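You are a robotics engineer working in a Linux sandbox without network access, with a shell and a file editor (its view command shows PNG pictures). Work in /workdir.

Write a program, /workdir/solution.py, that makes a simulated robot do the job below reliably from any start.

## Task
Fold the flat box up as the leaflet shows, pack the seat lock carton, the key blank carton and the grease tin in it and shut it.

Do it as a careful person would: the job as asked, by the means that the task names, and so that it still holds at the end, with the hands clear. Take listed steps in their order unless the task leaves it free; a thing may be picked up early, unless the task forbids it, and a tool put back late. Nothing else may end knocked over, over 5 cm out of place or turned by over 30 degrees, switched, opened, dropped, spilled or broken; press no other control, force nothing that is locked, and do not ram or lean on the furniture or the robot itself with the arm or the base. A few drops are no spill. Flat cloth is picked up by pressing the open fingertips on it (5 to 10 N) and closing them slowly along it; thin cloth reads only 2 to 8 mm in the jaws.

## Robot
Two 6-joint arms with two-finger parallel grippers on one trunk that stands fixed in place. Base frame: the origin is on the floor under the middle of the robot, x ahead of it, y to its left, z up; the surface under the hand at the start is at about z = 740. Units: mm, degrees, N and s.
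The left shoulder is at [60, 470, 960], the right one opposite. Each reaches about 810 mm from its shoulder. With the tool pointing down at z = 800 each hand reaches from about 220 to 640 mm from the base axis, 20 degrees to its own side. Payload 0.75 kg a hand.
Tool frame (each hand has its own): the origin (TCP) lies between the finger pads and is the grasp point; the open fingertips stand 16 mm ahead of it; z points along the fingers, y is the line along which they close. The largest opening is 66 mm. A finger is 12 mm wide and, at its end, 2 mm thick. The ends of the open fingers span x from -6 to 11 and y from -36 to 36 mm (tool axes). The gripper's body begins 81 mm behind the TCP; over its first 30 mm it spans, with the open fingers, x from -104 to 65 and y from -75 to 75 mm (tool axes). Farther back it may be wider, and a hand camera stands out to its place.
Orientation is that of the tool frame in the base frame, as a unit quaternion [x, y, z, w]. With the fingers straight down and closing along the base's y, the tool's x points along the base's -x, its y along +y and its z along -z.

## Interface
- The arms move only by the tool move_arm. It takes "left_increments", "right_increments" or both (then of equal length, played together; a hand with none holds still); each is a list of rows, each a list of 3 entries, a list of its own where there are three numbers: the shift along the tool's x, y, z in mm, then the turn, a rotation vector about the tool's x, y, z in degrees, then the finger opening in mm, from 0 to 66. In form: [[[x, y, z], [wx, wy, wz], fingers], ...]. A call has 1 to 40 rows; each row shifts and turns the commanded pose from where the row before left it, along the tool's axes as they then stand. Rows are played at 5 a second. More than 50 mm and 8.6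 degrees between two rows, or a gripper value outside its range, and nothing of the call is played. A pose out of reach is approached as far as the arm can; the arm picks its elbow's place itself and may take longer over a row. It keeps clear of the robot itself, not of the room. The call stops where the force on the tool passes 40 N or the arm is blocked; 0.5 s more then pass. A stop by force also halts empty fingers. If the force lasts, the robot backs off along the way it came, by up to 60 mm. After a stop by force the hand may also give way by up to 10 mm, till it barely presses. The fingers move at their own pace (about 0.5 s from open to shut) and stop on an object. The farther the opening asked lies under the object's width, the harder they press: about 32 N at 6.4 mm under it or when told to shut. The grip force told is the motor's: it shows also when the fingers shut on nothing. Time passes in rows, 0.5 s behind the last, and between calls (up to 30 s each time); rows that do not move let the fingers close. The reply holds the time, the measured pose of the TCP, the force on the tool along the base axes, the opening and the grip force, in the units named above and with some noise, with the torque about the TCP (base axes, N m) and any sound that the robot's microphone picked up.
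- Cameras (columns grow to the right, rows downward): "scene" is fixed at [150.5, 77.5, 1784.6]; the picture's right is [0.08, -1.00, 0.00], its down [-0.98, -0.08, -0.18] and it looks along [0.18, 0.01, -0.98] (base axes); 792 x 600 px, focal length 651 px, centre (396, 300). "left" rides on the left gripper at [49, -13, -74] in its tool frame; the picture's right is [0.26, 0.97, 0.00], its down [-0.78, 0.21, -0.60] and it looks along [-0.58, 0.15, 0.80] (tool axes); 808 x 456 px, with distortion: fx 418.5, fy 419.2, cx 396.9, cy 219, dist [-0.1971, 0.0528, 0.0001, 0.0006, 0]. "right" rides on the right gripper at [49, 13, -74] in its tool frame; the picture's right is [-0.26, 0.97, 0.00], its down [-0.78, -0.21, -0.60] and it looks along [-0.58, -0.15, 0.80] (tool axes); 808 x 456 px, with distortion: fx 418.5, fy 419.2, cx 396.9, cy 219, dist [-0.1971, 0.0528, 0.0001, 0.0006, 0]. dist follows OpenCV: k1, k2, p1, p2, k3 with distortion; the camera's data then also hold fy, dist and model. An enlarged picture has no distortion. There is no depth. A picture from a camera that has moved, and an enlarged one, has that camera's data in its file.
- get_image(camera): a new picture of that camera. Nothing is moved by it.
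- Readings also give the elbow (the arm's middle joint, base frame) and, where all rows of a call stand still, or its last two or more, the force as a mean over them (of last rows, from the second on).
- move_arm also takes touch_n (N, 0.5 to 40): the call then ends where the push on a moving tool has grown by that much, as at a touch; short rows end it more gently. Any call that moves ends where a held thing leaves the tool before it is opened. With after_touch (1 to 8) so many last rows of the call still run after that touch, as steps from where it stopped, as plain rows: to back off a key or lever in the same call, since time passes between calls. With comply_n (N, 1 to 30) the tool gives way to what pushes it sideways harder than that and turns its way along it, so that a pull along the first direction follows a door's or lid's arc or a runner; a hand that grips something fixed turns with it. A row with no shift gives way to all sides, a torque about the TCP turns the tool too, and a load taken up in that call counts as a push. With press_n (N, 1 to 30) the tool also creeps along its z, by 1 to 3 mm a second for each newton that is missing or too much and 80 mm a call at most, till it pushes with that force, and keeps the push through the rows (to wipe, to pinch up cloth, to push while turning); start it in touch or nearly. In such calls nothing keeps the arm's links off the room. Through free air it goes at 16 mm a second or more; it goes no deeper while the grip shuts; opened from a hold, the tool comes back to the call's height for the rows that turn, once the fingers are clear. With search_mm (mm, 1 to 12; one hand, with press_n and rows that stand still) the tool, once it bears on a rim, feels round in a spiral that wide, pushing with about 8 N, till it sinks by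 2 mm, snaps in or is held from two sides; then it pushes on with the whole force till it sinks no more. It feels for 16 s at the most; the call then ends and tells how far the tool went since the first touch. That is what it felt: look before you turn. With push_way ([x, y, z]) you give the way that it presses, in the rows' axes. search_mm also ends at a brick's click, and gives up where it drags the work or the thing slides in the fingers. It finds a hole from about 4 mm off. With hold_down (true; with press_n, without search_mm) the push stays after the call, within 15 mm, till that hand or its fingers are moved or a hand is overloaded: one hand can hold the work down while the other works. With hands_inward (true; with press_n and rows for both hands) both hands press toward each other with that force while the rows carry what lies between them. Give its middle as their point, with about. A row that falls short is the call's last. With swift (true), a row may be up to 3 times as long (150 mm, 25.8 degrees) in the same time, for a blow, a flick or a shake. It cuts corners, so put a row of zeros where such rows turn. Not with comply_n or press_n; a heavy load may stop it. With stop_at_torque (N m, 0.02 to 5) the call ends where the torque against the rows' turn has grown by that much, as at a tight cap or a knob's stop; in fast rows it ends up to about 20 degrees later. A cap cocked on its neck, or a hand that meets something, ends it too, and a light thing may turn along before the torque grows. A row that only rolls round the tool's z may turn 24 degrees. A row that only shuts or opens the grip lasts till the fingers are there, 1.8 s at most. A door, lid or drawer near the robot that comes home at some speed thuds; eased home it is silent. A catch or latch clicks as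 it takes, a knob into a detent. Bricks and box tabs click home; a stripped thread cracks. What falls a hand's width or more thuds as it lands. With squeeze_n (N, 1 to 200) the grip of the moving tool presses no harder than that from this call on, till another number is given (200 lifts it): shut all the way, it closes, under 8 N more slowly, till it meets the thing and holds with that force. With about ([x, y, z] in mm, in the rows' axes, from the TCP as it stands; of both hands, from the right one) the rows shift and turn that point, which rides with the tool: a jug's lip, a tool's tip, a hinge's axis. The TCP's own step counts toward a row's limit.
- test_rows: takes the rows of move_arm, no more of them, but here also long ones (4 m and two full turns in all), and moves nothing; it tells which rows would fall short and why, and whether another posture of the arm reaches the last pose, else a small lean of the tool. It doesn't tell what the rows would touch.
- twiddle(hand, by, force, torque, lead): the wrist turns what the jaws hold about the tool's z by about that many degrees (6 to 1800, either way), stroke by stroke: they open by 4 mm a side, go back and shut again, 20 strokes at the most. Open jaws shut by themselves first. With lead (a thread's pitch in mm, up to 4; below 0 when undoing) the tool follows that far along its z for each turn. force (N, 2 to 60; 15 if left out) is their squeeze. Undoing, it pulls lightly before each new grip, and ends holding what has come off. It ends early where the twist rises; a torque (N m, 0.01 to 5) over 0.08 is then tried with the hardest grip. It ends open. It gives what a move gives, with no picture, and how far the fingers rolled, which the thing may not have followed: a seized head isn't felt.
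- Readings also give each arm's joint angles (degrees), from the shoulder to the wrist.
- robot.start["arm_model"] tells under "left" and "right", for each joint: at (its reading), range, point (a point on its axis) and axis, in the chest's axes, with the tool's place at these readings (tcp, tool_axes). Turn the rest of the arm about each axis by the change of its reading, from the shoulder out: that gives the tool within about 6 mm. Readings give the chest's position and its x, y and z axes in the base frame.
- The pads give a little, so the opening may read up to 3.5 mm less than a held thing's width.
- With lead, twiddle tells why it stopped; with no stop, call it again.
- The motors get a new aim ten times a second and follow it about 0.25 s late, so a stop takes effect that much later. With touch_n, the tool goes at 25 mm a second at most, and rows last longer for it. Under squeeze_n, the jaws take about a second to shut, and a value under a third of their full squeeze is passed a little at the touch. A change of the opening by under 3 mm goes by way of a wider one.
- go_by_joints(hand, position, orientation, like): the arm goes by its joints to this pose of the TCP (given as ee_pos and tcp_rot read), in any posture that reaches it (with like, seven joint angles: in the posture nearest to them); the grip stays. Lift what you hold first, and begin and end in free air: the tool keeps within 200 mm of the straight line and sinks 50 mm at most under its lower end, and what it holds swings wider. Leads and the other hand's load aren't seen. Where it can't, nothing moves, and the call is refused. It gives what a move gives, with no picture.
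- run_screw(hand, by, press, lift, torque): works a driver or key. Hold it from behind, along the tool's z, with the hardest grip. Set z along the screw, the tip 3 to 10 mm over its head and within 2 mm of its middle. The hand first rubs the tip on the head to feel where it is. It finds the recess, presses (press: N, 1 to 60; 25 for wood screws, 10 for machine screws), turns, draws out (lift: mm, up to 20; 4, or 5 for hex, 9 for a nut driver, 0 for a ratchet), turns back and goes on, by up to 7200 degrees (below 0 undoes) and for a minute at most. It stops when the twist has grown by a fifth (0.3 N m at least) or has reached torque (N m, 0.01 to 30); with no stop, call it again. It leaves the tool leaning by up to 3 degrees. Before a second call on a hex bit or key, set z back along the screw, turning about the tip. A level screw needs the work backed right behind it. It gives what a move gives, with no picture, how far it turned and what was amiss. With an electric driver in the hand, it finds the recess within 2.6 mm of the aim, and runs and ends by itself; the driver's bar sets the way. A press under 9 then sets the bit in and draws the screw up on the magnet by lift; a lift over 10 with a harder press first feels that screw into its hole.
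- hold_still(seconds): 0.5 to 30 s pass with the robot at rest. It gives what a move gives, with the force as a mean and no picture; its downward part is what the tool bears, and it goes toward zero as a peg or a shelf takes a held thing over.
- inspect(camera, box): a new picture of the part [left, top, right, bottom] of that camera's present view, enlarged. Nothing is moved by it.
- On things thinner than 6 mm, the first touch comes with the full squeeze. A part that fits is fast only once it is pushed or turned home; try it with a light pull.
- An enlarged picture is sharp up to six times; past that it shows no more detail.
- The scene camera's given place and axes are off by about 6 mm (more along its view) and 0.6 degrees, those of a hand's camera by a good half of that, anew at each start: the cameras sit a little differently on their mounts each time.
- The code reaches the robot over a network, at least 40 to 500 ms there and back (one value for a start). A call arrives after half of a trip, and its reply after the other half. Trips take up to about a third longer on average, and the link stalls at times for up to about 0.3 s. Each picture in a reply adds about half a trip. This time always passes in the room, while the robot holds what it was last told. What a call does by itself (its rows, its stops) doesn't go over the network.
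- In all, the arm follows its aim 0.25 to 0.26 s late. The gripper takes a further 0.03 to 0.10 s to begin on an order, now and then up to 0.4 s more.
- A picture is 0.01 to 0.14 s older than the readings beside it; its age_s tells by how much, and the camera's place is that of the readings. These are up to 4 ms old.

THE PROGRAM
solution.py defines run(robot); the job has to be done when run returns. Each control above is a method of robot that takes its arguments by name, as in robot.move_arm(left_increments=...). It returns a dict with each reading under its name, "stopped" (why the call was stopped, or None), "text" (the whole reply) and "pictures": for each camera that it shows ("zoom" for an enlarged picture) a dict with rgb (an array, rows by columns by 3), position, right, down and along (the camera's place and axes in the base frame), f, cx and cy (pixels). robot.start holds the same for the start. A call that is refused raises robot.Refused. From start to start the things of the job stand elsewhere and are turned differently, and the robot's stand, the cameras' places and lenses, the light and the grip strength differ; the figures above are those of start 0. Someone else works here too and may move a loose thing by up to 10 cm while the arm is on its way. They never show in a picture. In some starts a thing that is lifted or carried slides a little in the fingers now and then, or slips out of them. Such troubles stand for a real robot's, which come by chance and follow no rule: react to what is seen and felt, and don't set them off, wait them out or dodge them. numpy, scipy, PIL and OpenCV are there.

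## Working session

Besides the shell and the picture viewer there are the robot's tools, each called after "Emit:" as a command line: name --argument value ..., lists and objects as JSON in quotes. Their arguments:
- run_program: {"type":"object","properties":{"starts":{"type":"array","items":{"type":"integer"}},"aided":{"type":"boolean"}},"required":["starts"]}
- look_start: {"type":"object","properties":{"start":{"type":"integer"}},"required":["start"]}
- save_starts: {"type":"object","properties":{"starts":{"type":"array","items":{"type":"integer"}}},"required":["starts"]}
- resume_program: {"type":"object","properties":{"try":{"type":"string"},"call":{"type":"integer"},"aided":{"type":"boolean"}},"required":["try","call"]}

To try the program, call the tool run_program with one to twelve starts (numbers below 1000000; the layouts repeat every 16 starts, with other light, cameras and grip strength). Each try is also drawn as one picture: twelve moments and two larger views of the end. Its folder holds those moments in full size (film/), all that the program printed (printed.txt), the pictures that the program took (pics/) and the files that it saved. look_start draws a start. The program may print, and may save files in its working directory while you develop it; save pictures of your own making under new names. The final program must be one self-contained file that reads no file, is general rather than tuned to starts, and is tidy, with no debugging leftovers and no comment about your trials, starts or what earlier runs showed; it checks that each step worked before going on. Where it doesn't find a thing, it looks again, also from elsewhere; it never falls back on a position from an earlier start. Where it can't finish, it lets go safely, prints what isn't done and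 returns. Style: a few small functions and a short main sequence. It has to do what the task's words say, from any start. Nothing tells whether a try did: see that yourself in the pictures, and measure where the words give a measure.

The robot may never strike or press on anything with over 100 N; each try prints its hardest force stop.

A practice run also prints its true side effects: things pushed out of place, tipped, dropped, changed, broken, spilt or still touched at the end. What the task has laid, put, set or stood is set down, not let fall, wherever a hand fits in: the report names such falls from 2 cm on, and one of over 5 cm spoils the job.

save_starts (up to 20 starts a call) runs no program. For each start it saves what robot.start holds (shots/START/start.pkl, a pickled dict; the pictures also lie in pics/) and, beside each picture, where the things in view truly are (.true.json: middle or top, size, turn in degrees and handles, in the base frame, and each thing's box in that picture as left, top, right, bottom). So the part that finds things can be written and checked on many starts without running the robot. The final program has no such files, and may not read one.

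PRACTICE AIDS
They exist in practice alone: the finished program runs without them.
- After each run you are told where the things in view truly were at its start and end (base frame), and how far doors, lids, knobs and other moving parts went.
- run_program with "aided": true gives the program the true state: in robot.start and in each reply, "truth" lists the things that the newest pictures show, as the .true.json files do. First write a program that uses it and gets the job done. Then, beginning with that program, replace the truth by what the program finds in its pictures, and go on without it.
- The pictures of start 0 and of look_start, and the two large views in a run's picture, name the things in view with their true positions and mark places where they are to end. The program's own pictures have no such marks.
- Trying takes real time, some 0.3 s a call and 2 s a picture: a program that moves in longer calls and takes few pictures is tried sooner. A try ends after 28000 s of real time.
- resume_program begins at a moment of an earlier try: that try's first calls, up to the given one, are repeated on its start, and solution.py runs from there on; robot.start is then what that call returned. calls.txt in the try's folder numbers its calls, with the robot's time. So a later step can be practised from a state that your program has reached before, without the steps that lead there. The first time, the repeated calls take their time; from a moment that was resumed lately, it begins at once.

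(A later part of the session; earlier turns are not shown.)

Emit:
run_program --starts '[1,2,3,6,10,14]' --aided true

```text
start 1: the program ran to its end; ended at 1032 s after 643 calls; force stops 0; side effects: none; picture: runs/059_start1/film.png
truly, at the start (base frame, mm): flat box middle [426.0, -125.0, 741.0], turned 18.0 degrees; seat lock carton middle [430.0, -390.0, 751.0], turned 62.0 degrees; flat box inside top [425.0, -124.0, 743.0], turned 18.0 degrees; key blank carton middle [536.0, -360.0, 749.0], turned 70.0 degrees; grease tin middle [473.0, 241.0, 750.0], turned -93.0 degrees; flat box lid middle [371.0, 46.0, 741.0], turned to -0.0 degrees (shut 90.0, open 0.0); flat box back wall middle [398.0, -37.0, 741.0], turned to -0.0 degrees (shut 90.0, open 0.0); flat box left lid wing middle [280.0, 21.0, 741.0], turned to 0.0 degrees (shut 90.0, open 0.0); flat box left back ear middle [298.0, -69.0, 741.0], turned to 0.0 degrees (shut 90.0, open 0.0); flat box lid flap middle [346.0, 125.0, 741.0], turned to 0.0 degrees (shut 90.0, open 0.0); flat box right lid wing middle [461.0, 78.0, 741.0], turned to 0.0 degrees (shut 90.0, open 0.0); flat box right back ear middle [498.0, -6.0, 741.0], turned to 0.0 degrees (shut 90.0, open 0.0); flat box left side middle [326.0, -157.0, 741.0], turned to 0.0 degrees (shut 90.0, open 0.0); flat box right side middle [526.0, -94.0, 741.0], turned to -0.0 degrees (shut 90.0, open 0.0); flat box inner wall middle [470.0, -265.0, 741.0], turned to 0.0 degrees (shut 90.0, open 0.0); flat box left front ear middle [354.0, -248.0, 741.0], turned to -0.0 degrees (shut 90.0, open 0.0)
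truly, at the end (base frame, mm): flat box middle [385.0, -118.0, 741.0], turned 1.0 degrees; flat box inside top [385.0, -117.0, 743.0], turned 1.0 degrees; flat box wall top middle [386.0, -184.0, 789.0], turned to 81.4 degrees (shut 90.0, open 0.0)
truly, parts that move: flat box lid turns from 90 (shut) to 0 (open) degrees: -0 at the start, -0.3 to 94.7 on the way, 94.7 at the end; flat box back wall turns from 90 (shut) to 0 (open) degrees: -0 at the start, -0.6 to 90.5 on the way, 87.5 at the end; flat box left lid wing turns from 90 (shut) to 0 (open) degrees: 0 at the start, 0 to 172 on the way, 91.1 at the end; flat box left back ear turns from 90 (shut) to 0 (open) degrees: 0 at the start, -6.4 to 172 on the way, 89.4 at the end; flat box lid flap turns from 90 (shut) to 0 (open) degrees: 0 at the start, 0 to 111.9 on the way, 85 at the end; flat box right lid wing turns from 90 (shut) to 0 (open) degrees: 0 at the start, 0 to 172 on the way, 90.7 at the end; flat box right back ear turns from 90 (shut) to 0 (open) degrees: 0 at the start, -1.3 to 172 on the way, 89.4 at the end; flat box left side turns from 90 (shut) to 0 (open) degrees: 0 at the start, 0 to 138.4 on the way, 89.7 at the end
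563 Packing: missed the grease tin
643 The box is folded, packed and shut.
BRIEF 643 cpu57 1032.1 grea slide slide FS=-1/70 NS=-1/72 FBE=70/72 NBE=72/73 FFE=-1/71 NFE=72/71 drag top=37/59+26x2 front=47/45 front=90/90 clicks2:81+98 FBE=-1/90 NBE=89/89 drag FW=-1/92 NW=92/92 flap=46/46 drag back=24/25 seat key  SETBACK@563 grea packedx5 drag lid=95/90 | (385,-118,1.2) err(5.1,0.6,-0.3) front90 top81/90 inner98/90 lid95/90 flap85/71 FFE90 FW91 NS90 NFE90 NBE89/82 NW91/109

start 2: the program ran to its end; ended at 0 s after 1 calls; force stops 0; side effects: none; picture: runs/059_start2/film.png
truly, at the start (base frame, mm): flat box middle [489.0, -12.0, 741.0], turned -8.0 degrees; seat lock carton middle [318.0, -81.0, 751.0], turned -90.0 degrees; flat box inside top [489.0, -10.0, 743.0], turned -8.0 degrees; key blank carton middle [385.0, -316.0, 749.0], turned -42.0 degrees; grease tin middle [425.0, 429.0, 750.0], turned -164.0 degrees; flat box left lid wing middle [420.0, 183.0, 741.0], turned to 0.0 degrees (shut 90.0, open 0.0); flat box left back ear middle [397.0, 94.0, 741.0], turned to 0.0 degrees (shut 90.0, open 0.0); flat box lid middle [513.0, 167.0, 741.0], turned to -0.0 degrees (shut 90.0, open 0.0); flat box inner wall middle [469.0, -157.0, 741.0], turned to 0.0 degrees (shut 90.0, open 0.0); flat box back wall middle [501.0, 80.0, 741.0], turned to -0.0 degrees (shut 90.0, open 0.0); flat box lid flap middle [524.0, 249.0, 741.0], turned to 0.0 degrees (shut 90.0, open 0.0); flat box wall top middle [473.0, -130.0, 741.0], turned to -0.0 degrees (shut 90.0, open 0.0); flat box left side middle [385.0, 2.0, 741.0], turned to -0.0 degrees (shut 90.0, open 0.0); flat box front wall middle [476.0, -104.0, 741.0], turned to -0.0 degrees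 (shut 90.0, open 0.0); flat box left front ear middle [372.0, -92.0, 741.0], turned to -0.0 degrees (shut 90.0, open 0.0); flat box right lid wing middle [607.0, 157.0, 741.0], turned to 0.0 degrees (shut 90.0, open 0.0)
truly, at the end (base frame, mm): flat box middle [489.0, -12.0, 741.0], turned -8.0 degrees; seat lock carton middle [318.0, -81.0, 751.0], turned -90.0 degrees; flat box inside top [489.0, -10.0, 743.0], turned -8.0 degrees; key blank carton middle [385.0, -316.0, 749.0], turned -42.0 degrees; grease tin middle [425.0, 429.0, 750.0], turned -164.0 degrees; flat box left lid wing middle [420.0, 183.0, 741.0], turned to 0.0 degrees (shut 90.0, open 0.0); flat box left back ear middle [397.0, 94.0, 741.0], turned to 0.0 degrees (shut 90.0, open 0.0); flat box lid middle [513.0, 167.0, 741.0], turned to -0.0 degrees (shut 90.0, open 0.0); flat box inner wall middle [469.0, -157.0, 741.0], turned to 0.0 degrees (shut 90.0, open 0.0); flat box back wall middle [501.0, 80.0, 741.0], turned to -0.0 degrees (shut 90.0, open 0.0); flat box lid flap middle [524.0, 249.0, 741.0], turned to 0.0 degrees (shut 90.0, open 0.0); flat box wall top middle [473.0, -130.0, 741.0], turned to -0.0 degrees (shut 90.0, open 0.0); flat box left side middle [385.0, 2.0, 741.0], turned to -0.0 degrees (shut 90.0, open 0.0); flat box front wall middle [476.0, -104.0, 741.0], turned to -0.0 degrees (shut 90.0, open 0.0); flat box left front ear middle [372.0, -92.0, 741.0], turned to -0.0 degrees (shut 90.0, open 0.0); flat box right lid wing middle [607.0, 157.0, 741.0], turned to 0.0 degrees (shut 90.0, open 0.0)
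truly, parts that move: flat box left lid wing turns from 90 (shut) to 0 (open) degrees: 0 at the start, 0 to 0 on the way, 0 at the end; flat box left back ear turns from 90 (shut) to 0 (open) degrees: 0 at the start, 0 to 0 on the way, 0 at the end; flat box lid turns from 90 (shut) to 0 (open) degrees: -0 at the start, -0 to -0 on the way, -0 at the end; flat box inner wall turns from 90 (shut) to 0 (open) degrees: 0 at the start, 0 to 0 on the way, 0 at the end; flat box back wall turns from 90 (shut) to 0 (open) degrees: -0 at the start, -0 to -0 on the way, -0 at the end; flat box lid flap turns from 90 (shut) to 0 (open) degrees: 0 at the start, 0 to 0 on the way, 0 at the end; flat box wall top turns from 90 (shut) to 0 (open) degrees: -0 at the start, -0 to -0 on the way, -0 at the end; flat box left side turns from 90 (shut) to 0 (open) degrees: -0 at the start, -0 to -0 on the way, -0 at the end
0 Not done (66.1 is not a number from 0 to 66): the box is not folded, the seat lock carton is not packed, the key blank carton is not packed, the grease tin is not packed, the lid is not shut
BRIEF 0 cpu0 None SETBACK@0 | None

start 3: the program ran to its end; ended at 665 s after 439 calls; force stops 0; side effects: none; picture: runs/059_start3/film.png
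truly, at the start (base frame, mm): flat box middle [321.0, -175.0, 741.0], turned 22.0 degrees; seat lock carton middle [345.0, -441.0, 751.0], turned -65.0 degrees; flat box inside top [321.0, -173.0, 743.0], turned 22.0 degrees; key blank carton middle [498.0, -306.0, 749.0], turned -10.0 degrees; grease tin middle [380.0, 153.0, 750.0], turned -76.0 degrees; flat box right lid wing middle [340.0, 31.0, 741.0], turned to 0.0 degrees (shut 90.0, open 0.0); flat box right back ear middle [384.0, -49.0, 741.0], turned to 0.0 degrees (shut 90.0, open 0.0); flat box lid middle [253.0, -8.0, 741.0], turned to -0.0 degrees (shut 90.0, open 0.0); flat box back wall middle [286.0, -89.0, 741.0], turned to -0.0 degrees (shut 90.0, open 0.0); flat box right side middle [419.0, -135.0, 741.0], turned to -0.0 degrees (shut 90.0, open 0.0); flat box lid flap middle [222.0, 69.0, 741.0], turned to 0.0 degrees (shut 90.0, open 0.0); flat box left lid wing middle [164.0, -41.0, 741.0], turned to 0.0 degrees (shut 90.0, open 0.0); flat box left back ear middle [189.0, -129.0, 741.0], turned to 0.0 degrees (shut 90.0, open 0.0); flat box right front ear middle [454.0, -223.0, 741.0], turned to -0.0 degrees (shut 90.0, open 0.0); flat box left side middle [224.0, -214.0, 741.0], turned to -0.0 degrees (shut 90.0, open 0.0); flat box front wall middle [356.0, -260.0, 741.0], turned to -0.0 degrees (shut 90.0, open 0.0)
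truly, at the end (base frame, mm): flat box middle [373.0, 3.0, 742.0], turned 3.0 degrees; seat lock carton middle [345.0, -441.0, 751.0], turned -65.0 degrees; flat box inside top [373.0, 4.0, 743.0], turned 3.0 degrees; key blank carton middle [450.0, -379.0, 749.0], turned 0.0 degrees; grease tin middle [512.0, 308.0, 750.0], turned -76.0 degrees; flat box lid flap middle [360.0, 266.0, 742.0], turned to 0.3 degrees (shut 90.0, open 0.0); flat box left lid wing middle [269.0, 181.0, 742.0], turned to 0.4 degrees (shut 90.0, open 0.0); flat box lid middle [364.0, 183.0, 741.0], turned to 0.0 degrees (shut 90.0, open 0.0); flat box inner wall middle [378.0, -102.0, 805.0], turned to 18.9 degrees (shut 90.0, open 0.0); flat box wall top middle [378.0, -100.0, 779.0], turned to 23.7 degrees (shut 90.0, open 0.0); flat box left front ear middle [314.0, -76.0, 772.0], turned to 70.9 degrees (shut 90.0, open 0.0); flat box right lid wing middle [458.0, 190.0, 742.0], turned to 0.5 degrees (shut 90.0, open 0.0); flat box left back ear middle [302.0, 78.0, 771.0], turned to 60.0 degrees (shut 90.0, open 0.0); flat box front wall middle [377.0, -83.0, 759.0], turned to 46.1 degrees (shut 90.0, open 0.0); flat box back wall middle [368.0, 95.0, 742.0], turned to -0.0 degrees (shut 90.0, open 0.0); flat box right back ear middle [442.0, 87.0, 772.0], turned to 54.4 degrees (shut 90.0, open 0.0)
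truly, parts that move: flat box right lid wing turns from 90 (shut) to 0 (open) degrees: 0 at the start, 0 to 0.6 on the way, 0.5 at the end; flat box right back ear turns from 90 (shut) to 0 (open) degrees: 0 at the start, 0 to 138 on the way, 54.4 at the end; flat box lid turns from 90 (shut) to 0 (open) degrees: -0 at the start, -0.2 to 0.2 on the way, 0 at the end; flat box back wall turns from 90 (shut) to 0 (open) degrees: -0 at the start, -0.7 to 6 on the way, -0 at the end; flat box right side turns from 90 (shut) to 0 (open) degrees: -0 at the start, -0 to 127.6 on the way, 61.6 at the end; flat box lid flap turns from 90 (shut) to 0 (open) degrees: 0 at the start, 0 to 0.4 on the way, 0.3 at the end; flat box left lid wing turns from 90 (shut) to 0 (open) degrees: 0 at the start, 0 to 0.5 on the way, 0.4 at the end; flat box left back ear turns from 90 (shut) to 0 (open) degrees: 0 at the start, -10 to 138.1 on the way, 60 at the end
316 Folding the front: the box has moved
376 Folding the front: a side has not come upright
413 Folding the front: a side has not come upright
433 Folding the front: a side has not come upright
439 Not done (the front does not stay folded): the box is not folded, the seat lock carton is not packed, the key blank carton is not packed, the grease tin is not packed, the lid is not shut
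BRIEF 439 cpu48 664.3 key  grea slide slide slip FS=-1/65 drag NS=-1/72 FBE=70/71 NBE=71/67 FFE=-1/71 NFE=70/70 slip top=30/50+22 front=47/44 SETBACK@316 drag SETBACK@376 drag SETBACK@413 SETBACK@433 SETBACK@439 | (373,3,2.9) err(2.1,-2.8,0.1) front46/43 top24/45 inner19/0 FBE54 NFE71/66 NBE60/72

start 6: the program ran to its end; ended at 650 s after 410 calls; force stops 0; side effects: none; picture: runs/059_start6/film.png
truly, at the start (base frame, mm): flat box middle [356.0, 26.0, 741.0], turned -11.0 degrees; seat lock carton middle [364.0, -203.0, 751.0], turned 169.0 degrees; flat box inside top [357.0, 27.0, 743.0], turned -11.0 degrees; key blank carton middle [348.0, -367.0, 749.0], turned -113.0 degrees; grease tin middle [467.0, 358.0, 750.0], turned 173.0 degrees; flat box inner wall middle [328.0, -118.0, 741.0], turned to 0.0 degrees (shut 90.0, open 0.0); flat box wall top middle [333.0, -92.0, 741.0], turned to -0.0 degrees (shut 90.0, open 0.0); flat box right front ear middle [441.0, -88.0, 741.0], turned to -0.0 degrees (shut 90.0, open 0.0); flat box front wall middle [339.0, -65.0, 741.0], turned to -0.0 degrees (shut 90.0, open 0.0); flat box right side middle [460.0, 5.0, 741.0], turned to -0.0 degrees (shut 90.0, open 0.0); flat box left front ear middle [235.0, -47.0, 741.0], turned to -0.0 degrees (shut 90.0, open 0.0); flat box back wall middle [374.0, 117.0, 741.0], turned to -0.0 degrees (shut 90.0, open 0.0); flat box left back ear middle [271.0, 136.0, 741.0], turned to 0.0 degrees (shut 90.0, open 0.0); flat box lid middle [391.0, 203.0, 741.0], turned to 0.0 degrees (shut 90.0, open 0.0); flat box left side middle [253.0, 46.0, 741.0], turned to -0.0 degrees (shut 90.0, open 0.0); flat box left lid wing middle [299.0, 224.0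, 741.0], turned to 0.0 degrees (shut 90.0, open 0.0)
truly, at the end (base frame, mm): flat box middle [395.0, -3.0, 742.0], turned 2.0 degrees; seat lock carton middle [535.0, -268.0, 751.0], turned 180.0 degrees; flat box inside top [395.0, -1.0, 743.0], turned 2.0 degrees; key blank carton middle [348.0, -367.0, 749.0], turned -113.0 degrees; grease tin middle [467.0, 358.0, 750.0], turned 173.0 degrees; flat box lid flap middle [386.0, 260.0, 742.0], turned to 0.2 degrees (shut 90.0, open 0.0); flat box left lid wing middle [294.0, 177.0, 742.0], turned to 0.3 degrees (shut 90.0, open 0.0); flat box lid middle [389.0, 177.0, 742.0], turned to 0.0 degrees (shut 90.0, open 0.0); flat box inner wall middle [400.0, -116.0, 800.0], turned to 16.2 degrees (shut 90.0, open 0.0); flat box wall top middle [399.0, -110.0, 774.0], turned to 24.4 degrees (shut 90.0, open 0.0); flat box left front ear middle [335.0, -80.0, 773.0], turned to 71.3 degrees (shut 90.0, open 0.0); flat box left back ear middle [324.0, 75.0, 771.0], turned to 55.7 degrees (shut 90.0, open 0.0); flat box front wall middle [399.0, -90.0, 756.0], turned to 38.5 degrees (shut 90.0, open 0.0); flat box right lid wing middle [483.0, 184.0, 742.0], turned to 0.2 degrees (shut 90.0, open 0.0); flat box back wall middle [392.0, 90.0, 742.0], turned to -0.1 degrees (shut 90.0, open 0.0); flat box right back ear middle [462.0, 80.0, 771.0], turned to 55.2 degrees (shut 90.0, open 0.0)
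truly, parts that move: flat box inner wall turns from 90 (shut) to 0 (open) degrees: 0 at the start, -0.2 to 42.5 on the way, 16.2 at the end; flat box wall top turns from 90 (shut) to 0 (open) degrees: -0 at the start, -0 to 65 on the way, 24.4 at the end; flat box right front ear turns from 90 (shut) to 0 (open) degrees: -0 at the start, -0.4 to 137.2 on the way, 70.4 at the end; flat box front wall turns from 90 (shut) to 0 (open) degrees: -0 at the start, -0 to 97.4 on the way, 38.5 at the end; flat box right side turns from 90 (shut) to 0 (open) degrees: -0 at the start, -0 to 134.3 on the way, 68.8 at the end; flat box left front ear turns from 90 (shut) to 0 (open) degrees: -0 at the start, -7.5 to 138.5 on the way, 71.3 at the end; flat box back wall turns from 90 (shut) to 0 (open) degrees: -0 at the start, -0.3 to 5.9 on the way, -0.1 at the end; flat box left back ear turns from 90 (shut) to 0 (open) degrees: 0 at the start, -7.4 to 137.9 on the way, 55.7 at the end
293 Folding the front: the box has moved
330 Folding the front: a side has not come upright
367 Folding the front: a side has not come upright
404 Folding the front: a side has not come upright
410 Not done (the front does not stay folded): the box is not folded, the seat lock carton is not packed, the key blank carton is not packed, the grease tin is not packed, the lid is not shut
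BRIEF 410 cpu45 648.9 seat slide slide FS=-1/69 drag NS=-1/72 FBE=71/72 NBE=71/70 FFE=-1/71 NFE=71/73 top=31/47+19 front=47/45 SETBACK@293 drag SETBACK@330 drag SETBACK@367 drag SETBACK@404 SETBACK@410 | (395,-3,2.1) err(4.5,0.1,0.0) front38 top24/29 inner16/12 FBE55 NFE71/68 NBE56/70

start 10: the program ran to its end; ended at 1210 s after 675 calls; force stops 2, the hardest at 40 N; side effects: none; picture: runs/059_start10/film.png
truly, at the start (base frame, mm): flat box middle [403.0, 30.0, 741.0], turned -173.0 degrees; seat lock carton middle [513.0, -290.0, 751.0], turned 165.0 degrees; flat box inside top [403.0, 28.0, 743.0], turned -173.0 degrees; key blank carton middle [325.0, -299.0, 749.0], turned -147.0 degrees; grease tin middle [362.0, 345.0, 750.0], turned -97.0 degrees; flat box right front ear middle [287.0, 112.0, 741.0], turned to -0.0 degrees (shut 90.0, open 0.0); flat box front wall middle [392.0, 122.0, 741.0], turned to -0.0 degrees (shut 90.0, open 0.0); flat box wall top middle [389.0, 149.0, 741.0], turned to -0.0 degrees (shut 90.0, open 0.0); flat box right lid wing middle [331.0, -163.0, 741.0], turned to 0.0 degrees (shut 90.0, open 0.0); flat box right side middle [298.0, 17.0, 741.0], turned to 0.0 degrees (shut 90.0, open 0.0); flat box inner wall middle [385.0, 175.0, 741.0], turned to 0.0 degrees (shut 90.0, open 0.0); flat box lid flap middle [435.0, -231.0, 741.0], turned to 0.0 degrees (shut 90.0, open 0.0); flat box lid middle [425.0, -149.0, 741.0], turned to -0.0 degrees (shut 90.0, open 0.0); flat box right back ear middle [310.0, -74.0, 741.0], turned to 0.0 degrees (shut 90.0, open 0.0); flat box left front ear middle [496.0, 137.0, 741.0], turned to -0.0 degrees (shut 90.0, open 0.0); flat box back wall middle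 [414.0, -62.0, 741.0], turned to -0.0 degrees (shut 90.0, open 0.0)
truly, at the end (base frame, mm): flat box middle [384.0, 115.0, 741.0], turned 179.0 degrees; flat box wall top middle [385.0, 181.0, 789.0], turned to 81.5 degrees (shut 90.0, open 0.0)
truly, parts that move: flat box right front ear turns from 90 (shut) to 0 (open) degrees: -0 at the start, -5.4 to 139 on the way, 89.6 at the end; flat box front wall turns from 90 (shut) to 0 (open) degrees: -0 at the start, -0.1 to 96.7 on the way, 89.4 at the end; flat box wall top turns from 90 (shut) to 0 (open) degrees: -0 at the start, -0 to 96.7 on the way, 81.5 at the end; flat box right lid wing turns from 90 (shut) to 0 (open) degrees: 0 at the start, 0 to 172 on the way, 91.5 at the end; flat box right side turns from 90 (shut) to 0 (open) degrees: 0 at the start, 0 to 137.9 on the way, 90.1 at the end; flat box inner wall turns from 90 (shut) to 0 (open) degrees: 0 at the start, -0.4 to 101.2 on the way, 97.5 at the end; flat box lid flap turns from 90 (shut) to 0 (open) degrees: 0 at the start, 0 to 132.7 on the way, 87.4 at the end; flat box lid turns from 90 (shut) to 0 (open) degrees: -0 at the start, -0.3 to 92.7 on the way, 92.1 at the end
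273 Folding the top: stopped in row 5 (left hand): the force on the tool passed its limit at 40 N (the readings are from after the stop); the commanded pose is now the measured one
292 Folding the top: stopped in row 5 (left hand): the force on the tool passed its limit at 40 N (the readings are from after the stop); the commanded pose is now the measured one
499 Folding the flap: the finger slips off the card's edge
675 The box is folded, packed and shut.
BRIEF 675 cpu55 1209.7 seat key  slide FS=-1/71 NS=-1/72 FBE=71/72 NBE=73/71 FFE=-1/71 NFE=72/73 slip drag SETBACK@273 SETBACK@292 top=38/60+25x4 front=47/45 front=90/92 clicks2:81+98 FBE=90/91 NBE=90/90 drag FW=92/93 NW=92/92 slip SETBACK@499 flap=52/52x2 drag back=24/24 seat key  grea packedx4 drag lid=92/92 | (384,115,-1.1) err(7.1,1.3,0.4) front89 top82/90 inner98/90 lid92 flap87 FS90 FFE90 FW92 NS90 NBE89 NW92

start 14: the program ran to its end; ended at 1248 s after 808 calls; force stops 1, the hardest at 40 N; side effects: none; picture: runs/059_start14/film.png
truly, at the start (base frame, mm): flat box middle [391.0, 48.0, 741.0], turned 150.0 degrees; seat lock carton middle [327.0, -332.0, 751.0], turned -78.0 degrees; flat box inside top [390.0, 47.0, 743.0], turned 150.0 degrees; key blank carton middle [519.0, -115.0, 749.0], turned -72.0 degrees; grease tin middle [518.0, 287.0, 750.0], turned -100.0 degrees; flat box lid middle [299.0, -107.0, 741.0], turned to -0.0 degrees (shut 90.0, open 0.0); flat box left lid wing middle [380.0, -158.0, 741.0], turned to 0.0 degrees (shut 90.0, open 0.0); flat box lid flap middle [257.0, -179.0, 741.0], turned to 0.0 degrees (shut 90.0, open 0.0); flat box back wall middle [344.0, -32.0, 741.0], turned to -0.0 degrees (shut 90.0, open 0.0); flat box left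 back ear middle [434.0, -84.0, 741.0], turned to 0.0 degrees (shut 90.0, open 0.0); flat box right front ear middle [348.0, 183.0, 741.0], turned to -0.0 degrees (shut 90.0, open 0.0); flat box right side middle [300.0, 101.0, 741.0], turned to 0.0 degrees (shut 90.0, open 0.0); flat box right lid wing middle [216.0, -62.0, 741.0], turned to 0.0 degrees (shut 90.0, open 0.0); flat box right back ear middle [253.0, 22.0, 741.0], turned to 0.0 degrees (shut 90.0, open 0.0); flat box front wall middle [437.0, 128.0, 741.0], turned to -0.0 degrees (shut 90.0, open 0.0); flat box wall top middle [451.0, 151.0, 741.0], turned to -0.0 degrees (shut 90.0, open 0.0)
truly, at the end (base frame, mm): flat box middle [382.0, 115.0, 741.0], turned 180.0 degrees; flat box inside top [382.0, 114.0, 743.0], turned 180.0 degrees; flat box wall top middle [382.0, 181.0, 789.0], turned to 82.4 degrees (shut 90.0, open 0.0)
truly, parts that move: flat box lid turns from 90 (shut) to 0 (open) degrees: -0 at the start, -0.3 to 92.5 on the way, 92.5 at the end; flat box left lid wing turns from 90 (shut) to 0 (open) degrees: 0 at the start, 0 to 172 on the way, 90.8 at the end; flat box lid flap turns from 90 (shut) to 0 (open) degrees: 0 at the start, 0 to 119.2 on the way, 87.7 at the end; flat box back wall turns from 90 (shut) to 0 (open) degrees: -0 at the start, -0.5 to 90.5 on the way, 90.3 at the end; flat box left back ear turns from 90 (shut) to 0 (open) degrees: 0 at the start, -1.4 to 172 on the way, 89.8 at the end; flat box right front ear turns from 90 (shut) to 0 (open) degrees: -0 at the start, -6.2 to 139.7 on the way, 89.6 at the end; flat box right side turns from 90 (shut) to 0 (open) degrees: 0 at the start, 0 to 138.2 on the way, 89.5 at the end; flat box right lid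 wing turns from 90 (shut) to 0 (open) degrees: 0 at the start, 0 to 172 on the way, 90.4 at the end
192 Folding the far side: the box does not go to its place
369 Folding the top: stopped in row 4 (left hand): the force on the tool passed its limit at 40 N (the readings are from after the stop); the commanded pose is now the measured one
606 Folding the near wing: the finger slips off the card's edge
808 The box is folded, packed and shut.
BRIEF 808 cpu69 1248.4 seat key  slide slide slide slide slide slide SETBACK@192 slide slide FS=-1/70x2 drag NS=-1/71 FBE=70/72 NBE=70/75 FFE=-1/70 NFE=72/70 SETBACK@369 top=43/58+18x3 front=47/44 front=90/89 clicks2:82+97 drag FBE=89/91 NBE=89/89 drag FW=-1/92 slip SETBACK@606 NW=90/90x2 slip flap=50/50 drag back=25/25 seat key  grea packedx4 drag lid=92/88 | (382,115,-0.4) err(6.0,-0.0,-0.3) front89 top82/90 inner97/90 lid92/88 flap88/69 FFE90 FW91 NS90 NFE90 NBE90 NW90/112
```

```bash
cd /workdir; cp -r src src_059
for s in 3 6; do echo "--- $s"; awk '/curl_front/,0' runs/059_start$s/log.txt | cut -c1-190 | head -60; done
```

```text
--- 3
== 246 curl_front top
  bring 246
      250  l e[ 0.9 -2.1  1. ] F[ 4. -4. 22.] w0/26 | (393,15,-0.2) FS60 FFE70 FBE70 NS66 NFE70 NBE71
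  look 252 hold (393,15,-0.2) err(1.8,-2.4,-0.0) FS60 FFE70 FBE70 NS66 NFE70 NBE71
      256  r e[-1.3  1.6  1. ] F[-10. -24.   7.] w35/9 l e[ 0.7 -1.4  1. ] F[ 0.  8. 20.] w0/26 | (393,16,-0.1) FS60 FFE70 FBE70 NS66 NFE70 NBE71
      258  r e[-20.8  35.3   6.6] F[-1. -0. -6.] w32/0 l e[ 0.8 -1.1  1.1] F[ 3.  3. 18.] w0/26 | (393,16,0.1) FS60 FFE70 FBE70 NS66 NFE70 NBE71
      260  r e[ 0.1  0.4 -1.3] F[-0. -0.  4.] w32/0 l e[ 0.8 -1.   1.2] F[ 2. -4. 18.] w0/26 | (393,16,0.1) FS60 FFE70 FBE70 NS66 NFE70 NBE71
  slip 262
      264  r e[0.8 3.9 1.1] F[ -4. -20.   5.] w35/8 l e[1.3 1.  1.1] F[ 3.  4. 17.] w0/26 | (392,18,1.0) FS60 FFE70 FBE70 NS66 NFE70 NBE71
      266  r e[-0.1 17.5 12. ] F[ 2. -8.  2.] w33/3 l e[1.4 1.  1. ] F[-2. 11. 20.] w0/25 | (392,19,1.0) top14 inner49 FS60 FFE70 FBE70 NS66 NFE70 NBE71
      268  r e[ 3.1 -1.4  0.3] F[-0. -1.  5.] w32/0 l e[1.4 0.8 1. ] F[ 1.  0. 21.] w0/26 | (392,19,1.0) inner18 FS60 FFE70 FBE70 NS66 NFE70 NBE71
      272  r e[-1.5  6.3  4.6] F[-6. -7.  5.] w29/1 l e[1.4 0.8 1.2] F[-6.  9. 21.] w0/26 | (392,19,1.0) top7 inner31 FS60 FFE70 FBE70 NS66 NFE70 NBE71
      274  r e[-1.7  0.7 -4.8] F[  3.  -6. -18.] w30/5 l e[1.4 0.8 1.1] F[ 0.  4. 21.] w0/26 | (392,19,1.0) top22 inner42 FS60 FFE70 FBE70 NS66 NFE70 NBE71
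      276  r e[ 2.4 -7.9 -5.2] F[ -9. -13.   5.] w22/7 l e[1.5 0.9 1. ] F[-5.  8. 22.] w0/26 | (392,19,1.0) top65 inner42 FS60 FFE70 FBE70 NS66 NFE70 NBE71
      278  r e[-0.8 -0.4 -0.5] F[ 6.  5. -8.] w20/0 l e[1.5 0.8 1. ] F[-1.  1. 21.] w0/26 | (392,19,1.0) top30 inner22 FS60 FFE70 FBE70 NS66 NFE70 NBE71
      280  l e[ 2.7 -0.8  3.2] F[-5.  6.  2.] w0/26 | (392,18,0.9) top30 inner22 FS60 FFE70 FBE70 NS66 NFE70 NBE71
  look 285  (392,18,0.9) err(1.9,-2.2,0.2) top30/50 inner22/0 FBE70 NFE70 NBE71
== 285 raise_front front
  bring 285
  look 290 hold (392,18,1.0) err(1.7,-2.2,0.1) top30/50 FS60 FFE70 FBE70 NS66 NFE70 NBE71
  look 302  (392,19,1.2) err(2.2,-2.4,0.3) front47 top24/43 inner19/0 FBE70 NFE70 NBE71
== 302 lock_front front
  bring 302
      306  l e[4.9 0.5 1. ] F[-3.  4.  8.] w66/0 | (392,19,1.3) front47 top24 inner19 FS61 FFE70 FBE70 NS71 NFE70 NBE70
      308  l e[1.1 0.3 0.9] F[-8.  6. 10.] w66/0 | (391,15,-1.0) front43 top24 inner19 FS55 FFE70 FBE66 NS87 NFE83 NBE64
      310  l e[4.1 2.8 0.1] F[-5.  5. 11.] w65/0 | (391,10,-3.1) tilt2 front43 top24 inner19 back2 FS61 FFE70 FBE56 NS88 NFE84 NBE60
      312  l e[ 2.   6.3 -6.2] F[2. 1. 7.] w46/0 | (390,-1,-0.3) tilt6 front42 back6 FS82 FFE77 FBE46 NS83 NFE79 NBE50
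      314  l e[ -1.7   4.4 -10.2] F[-5.  4.  5.] w30/0 | (390,-2,-0.3) front41 FS65 FFE70 FBE54 NS72 NFE70 NBE55
  look 316 hold (390,-2,-0.3) err(2.6,-2.2,0.2) front41/34 FS65 FFE70/43 FBE54 NS72 NFE70/51 NBE55/71
PRINT 316 Folding the front: the box has moved
  look 322  (390,-2,-0.2) err(2.5,-2.2,0.2) front41/34 top24/51 inner19/0 FFE70 NFE70/66 NBE55/71
  bring 322
  room 322
  look 329  (390,-2,-0.2) err(2.4,-2.2,0.2) front41/34 top24/51 inner19/0 FFE70 NFE70/66 NBE55/71
  drag 329 [392.   -4.2] 0 left
  look 339  (389,9,-0.7) err(2.5,-2.5,0.3) front41/35 top24/50 inner19/0 FBE55 NFE70/66 NBE55/71
      343  l e[ 1.2 -1.1  0.9] F[ 1. -0. 20.] w0/25 | (389,8,-0.4) front41 top24 inner19 FS64 FFE70 FBE55 NS72 NFE70 NBE55
  look 345 hold (389,8,-0.4) err(2.4,-2.4,0.0) front41/35 top24/50 inner19/0 FS64 FFE70 FBE55 NS72 NFE70/66 NBE55/71
      349  r e[-0.6  3.4  0.7] F[-6. -4.  3.] w66/0 l e[ 1.2 -1.1  1. ] F[ 0. -0. 15.] w0/26 | (389,8,-0.4) front41 top24 inner19 FS64 FFE70 FBE55 NS72 NFE70 NBE55
      351  r e[-0.4  7.4  7.3] F[ 1. -0. -7.] w66/0 l e[ 1.2 -1.1  0.9] F[-0. -0. 17.] w0/26 | (389,8,-0.4) front48 top24 inner19 FS64 FFE70 FBE55 NS71 NFE71 NBE55
      353  r e[ 0.5 -0.4  0.8] F[-10. -14.   6.] w66/0 l e[ 1.2 -0.9  0.9] F[ 6. -4. 15.] w0/26 | (389,9,-0.4) front100 top23 inner19 FS62 FFE118 FBE55 NS65 NFE123 NBE55
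      355  r e[-0.3  0.7  1.5] F[ 0.  1. -6.] w66/0 l e[ 1.  -0.6  1. ] F[ 4. -4. 14.] w0/25 | (389,9,-0.5) front51 top24 inner19 FS61 FFE70 FBE55 NS65 NFE70 NBE55
      357  l e[ 1.5 -1.8  2.4] F[-0.  1.  2.] w0/26 | (389,9,-0.5) front51 top24 inner19 FS61 FFE70 FBE55 NS65 NFE70 NBE55
  look 362  (389,9,-0.5) err(2.1,-2.5,0.1) front51 top24/42 inner19/0 FBE55 NFE70/66 NBE55/71
      366  l e[3.1 0.8 0.9] F[-4.  4.  9.] w66/0 | (389,9,-0.7) front49 top24 inner19 FS61 FFE70 FBE55 NS70 NFE71 NBE52
      368  l e[-0.4  0.6 -2.2] F[-6.  4.  8.] w66/0 | (388,8,-0.7) tilt2 front48 top24 inner19 back2 FS61 FFE70 FBE54 NS91 NFE88 NBE52
      370  l e[ 2.6  3.5 -4.3] F[-3.  4.  7.] w66/0 | (388,8,-0.7) tilt2 front48 top24 inner19 back2 FS62 FFE70 FBE40 NS90 NFE87 NBE52
      372  l e[ 1.3  5.2 -9.3] F[1. 1. 7.] w46/0 | (380,4,0.8) tilt2 front48 top24 inner19 FS62 FFE70 FBE40 NS92 NFE88 NBE54
      374  l e[ -1.9   3.8 -11.3] F[-5.  4.  5.] w30/0 | (380,4,0.7) front48 top24 inner19 FS62 FFE70 FBE46 NS72 NFE72 NBE55
  look 376 hold (380,4,0.7) err(2.1,-2.3,0.1) front48 top24/44 inner19/0 FS62 FFE70 FBE46 NS72 NFE72/66 NBE55/71
PRINT 376 Folding the front: a side has not come upright
  look 382  (380,4,0.6) err(2.3,-2.2,0.3) front48 top24/43 inner19/0 FBE54 NFE72/66 NBE55/71
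  bring 382
  room 382
  look 389  (380,4,0.6) err(2.3,-2.2,0.3) front48 top24/43 inner19/0 FBE54 NFE72/66 NBE55/71
  drag 389 [382.6   1.8] 1 left
  look 399  (390,13,-0.6) err(2.0,-2.5,0.2) front47 top24/43 inner19/0 FBE55 NFE71/66 NBE55/71
      403  l e[-0.  -0.4  0.3] F[-6.  4.  9.] w66/0 | (390,13,-0.5) front47 top24 inner19 FS61 FFE70 FBE55 NS72 NFE72 NBE54
      405  l e[-1.3 -0.2 -1.4] F[-6.  4.  6.] w66/0 | (389,13,-0.7) tilt2 front46 top24 inner19 back2 FS61 FFE70 FBE54 NS91 NFE88 NBE56
      407  l e[ 1.7  2.2 -3.8] F[-4.  5.  8.] w66/0 | (389,13,-0.4) tilt2 front46 top24 inner19 back2 FS63 FFE70 FBE41 NS91 NFE88 NBE56
--- 6
== 227 curl_front top
  bring 227
      231  l e[ 1.8 -1.9  1.6] F[-4.  2. 22.] w0/23 | (393,5,0.1) FS63 FFE70 FBE71 NS67 NFE71 NBE71
  look 233 hold (393,5,0.1) err(4.3,-0.2,0.0) FS63 FFE70 FBE71 NS67 NFE71 NBE71
      237  r e[1.3 1.3 0.4] F[ -6. -20.   6.] w34/9 l e[ 1.8 -1.   1.7] F[-1.  9. 20.] w0/23 | (392,6,0.7) FS63 FFE70 FBE71 NS67 NFE71 NBE71
      239  r e[ 0.6 11.8  9.5] F[ 2. -9.  1.] w33/4 l e[ 1.9 -0.5  1.7] F[ 1.  6. 20.] w0/23 | (392,6,0.7) top17 inner42 FS63 FFE70 FBE71 NS67 NFE71 NBE71
      241  r e[ 1.1 -1.7 -0.2] F[-1. -1.  4.] w32/0 l e[ 2.  -0.6  1.7] F[ 5. -5. 20.] w0/24 | (392,6,0.7) top3 inner16 FS63 FFE70 FBE71 NS67 NFE71 NBE71
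      245  r e[0.6 5.5 4.6] F[ -7. -10.   5.] w30/2 l e[ 1.9 -0.6  1.7] F[-1.  4. 21.] w0/24 | (392,6,0.7) top12 inner29 FS63 FFE70 FBE71 NS67 NFE71 NBE71
      247  r e[ 0.4 -1.5 -8.3] F[  2.  -7. -19.] w31/5 l e[ 1.9 -0.6  1.8] F[-3.  8. 24.] w0/24 | (392,6,0.7) top22 inner32 FS63 FFE70 FBE71 NS67 NFE71 NBE71
      249  r e[  4.4 -14.9 -10.9] F[ -9. -19.   4.] w22/10 l e[2.7 0.1 1.7] F[-6. 10. 24.] w0/24 | (393,7,0.6) top65 inner28 FS63 FFE70 FBE71 NS67 NFE71 NBE71
  NOTE 250 stopped in row 4 (right hand): the held thing left the tool; the commanded pose is now the measured one
      252  l e[2.4 1.  1.6] F[  9. -10.  16.] w0/24 r e[-3.2  4.4 -5.9] F[ 6.  4. -8.] w20/0 | (393,8,0.6) top31 inner19 FS63 FFE70 FBE71 NS67 NFE71 NBE71
      253  r e[-3.2  4.4 -5.9] F[ 6.  4. -8.] w20/0 l e[2.4 1.  1.6] F[  9. -10.  16.] w0/24 | (393,8,0.6) top31 inner19 FS63 FFE70 FBE71 NS67 NFE71 NBE71
      255  l e[1.9 0.4 2.6] F[-7.  8.  5.] w0/23 | (393,8,0.6) top31 inner19 FS63 FFE70 FBE71 NS67 NFE71 NBE71
  look 262  (393,8,0.5) err(4.1,-0.2,0.0) top31/47 inner19/0 FBE71 NFE71 NBE71
== 262 raise_front front
  bring 262
  look 267 hold (393,8,0.5) err(4.3,-0.3,0.0) top31/47 FS63 FFE70 FBE71 NS67 NFE71/74 NBE71
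  look 279  (393,9,0.7) err(4.4,-0.5,0.0) front47 top24/41 inner16/0 FBE71 NFE71/74 NBE71
== 279 lock_front front
  bring 279
      283  l e[4.7 1.2 1.1] F[-2.  3.  7.] w66/0 | (393,9,0.7) front47 top24 inner16 FS64 FFE70 FBE71 NS71 NFE71 NBE70
      285  l e[ 1.  -0.4  0.8] F[-8.  5. 11.] w65/0 | (393,6,-1.1) front44 top24 inner16 FS59 FFE70 FBE69 NS87 NFE83 NBE66
      287  l e[ 1.6 -1.4  3.3] F[-10.   8.  17.] w65/0 | (394,4,-0.9) front44 top24 inner16 FS60 FFE70 FBE68 NS86 NFE83 NBE66
      289  l e[ 5.4  7.  -4.7] F[2. 2. 9.] w46/0 | (396,-6,-0.0) tilt6 front41 top24 back6 FS88 FFE84 FBE48 NS85 NFE81 NBE55
      291  l e[ 3.   3.3 -3.2] F[-6.  7. 13.] w29/0 | (397,-11,0.0) front40 FS92 FFE88 FBE50 NS72 NFE72 NBE55
  look 293 hold (397,-11,0.0) err(4.7,-0.0,0.2) front40 FS92 FFE88/66 FBE50 NS72 NFE72/75 NBE55/71
PRINT 293 Folding the front: the box has moved
  look 299  (398,-12,0.0) err(4.3,-0.4,-0.0) front40 top24/40 inner16/0 FFE70 NFE71 NBE55/71
  bring 299
  room 299
  look 306  (398,-12,0.0) err(4.2,-0.4,-0.0) front40 top24/40 inner16/0 FFE70 NFE71 NBE55/71
  drag 306 [402.2 -12.5] 0 left
  look 316  (386,9,-0.9) err(4.2,0.0,0.1) front40 top24/40 inner16/0 FBE55 NFE72 NBE55/71
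      320  l e[ 2.7  0.8 -0.9] F[-5.  5.  7.] w66/0 | (386,9,-0.9) front40 top24 inner16 FS69 FFE70 FBE55 NS76 NFE72 NBE55
      322  l e[ 0.4  0.8 -1.9] F[-6.  5.  8.] w66/0 | (385,9,-1.0) front40 top24 inner16 FS66 FFE70 FBE54 NS89 NFE85 NBE57
      324  l e[ 2.6  2.2 -2.5] F[-5.  5. 10.] w66/0 | (386,3,-1.8) tilt5 front40 top24 inner16 back5 FS70 FFE70 FBE46 NS86 NFE82 NBE56
      326  l e[ 4.4  2.7 -3. ] F[ 4. -1.  8.] w46/0 | (389,-0,-0.3) tilt4 front40 top24 inner16 back4 FS90 FFE86 FBE45 NS72 NFE72 NBE57
      328  l e[5.4 3.2 1.4] F[-8.  8. 18.] w30/0 | (390,-2,-0.7) front40 top24 inner16 FS92 FFE88 FBE47 NS72 NFE71 NBE57
  look 330 hold (390,-2,-0.7) err(5.0,-0.2,0.2) front40 top24/40 inner16/0 FS92 FFE88/75 FBE47/50 NS72 NFE71/83 NBE57/71
PRINT 330 Folding the front: a side has not come upright
  look 336  (391,-4,-0.6) err(4.4,-0.2,0.1) front40 top24/38 inner16/3 FFE70 NFE71/69 NBE57/71
  bring 336
  room 336
  look 343  (391,-4,-0.6) err(4.4,-0.2,0.2) front40 top24/37 inner16/4 FFE70 NFE71 NBE57/71
  drag 343 [395.4  -3.7] 0 left
  look 353  (388,8,-0.7) err(4.3,-0.3,0.1) front39 top24/36 inner16/4 FBE55 NFE72 NBE57/71
      357  l e[ 1.1  0.3 -0.2] F[-6.  5.  6.] w66/0 | (388,8,-0.7) front39 top24 inner16 FS69 FFE70 FBE55 NS74 NFE72 NBE57
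      359  l e[ 0.4  0.4 -2.1] F[-5.  4.  8.] w66/0 | (387,7,-0.8) front39 top24 inner16 FS68 FFE70 FBE55 NS90 NFE86 NBE60
      361  l e[ 1.7  1.4 -2. ] F[-7.  5. 12.] w66/0 | (394,0,1.8) tilt5 front39 top24 inner16 back5 FS71 FFE70 FBE52 NS85 NFE80 NBE56
      363  l e[ 2.8  3.  -2.8] F[ 3. -0. 10.] w46/0 | (396,-2,2.7) tilt4 front39 top24 inner16 back4 FS90 FFE86 FBE50 NS72 NFE72 NBE55
      365  l e[5.6 3.1 1.7] F[-7.  9. 17.] w30/0 | (397,-5,2.2) front39 top24 inner16 FS92 FFE88 FBE51 NS72 NFE71 NBE55
  look 367 hold (397,-5,2.2) err(4.8,0.1,0.3) front39 top24/36 inner16/5 FS92 FFE88/76 FBE51/54 NS72 NFE71/58 NBE55/71
PRINT 367 Folding the front: a side has not come upright
  look 373  (398,-6,2.4) err(4.8,-0.0,0.1) front39 top24/33 inner16/8 FFE70 NFE71 NBE55/71
  bring 373
  room 373
  look 380  (398,-6,2.4) err(4.8,-0.1,0.1) front39 top24/33 inner16/8 FBE55 NFE71 NBE55/71
  drag 380 [402.8  -6.1] 3 left
  look 390  (386,9,-0.7) err(4.3,-0.3,0.0) front39 top24/32 inner16/8 FBE55 NFE72 NBE55/70
```

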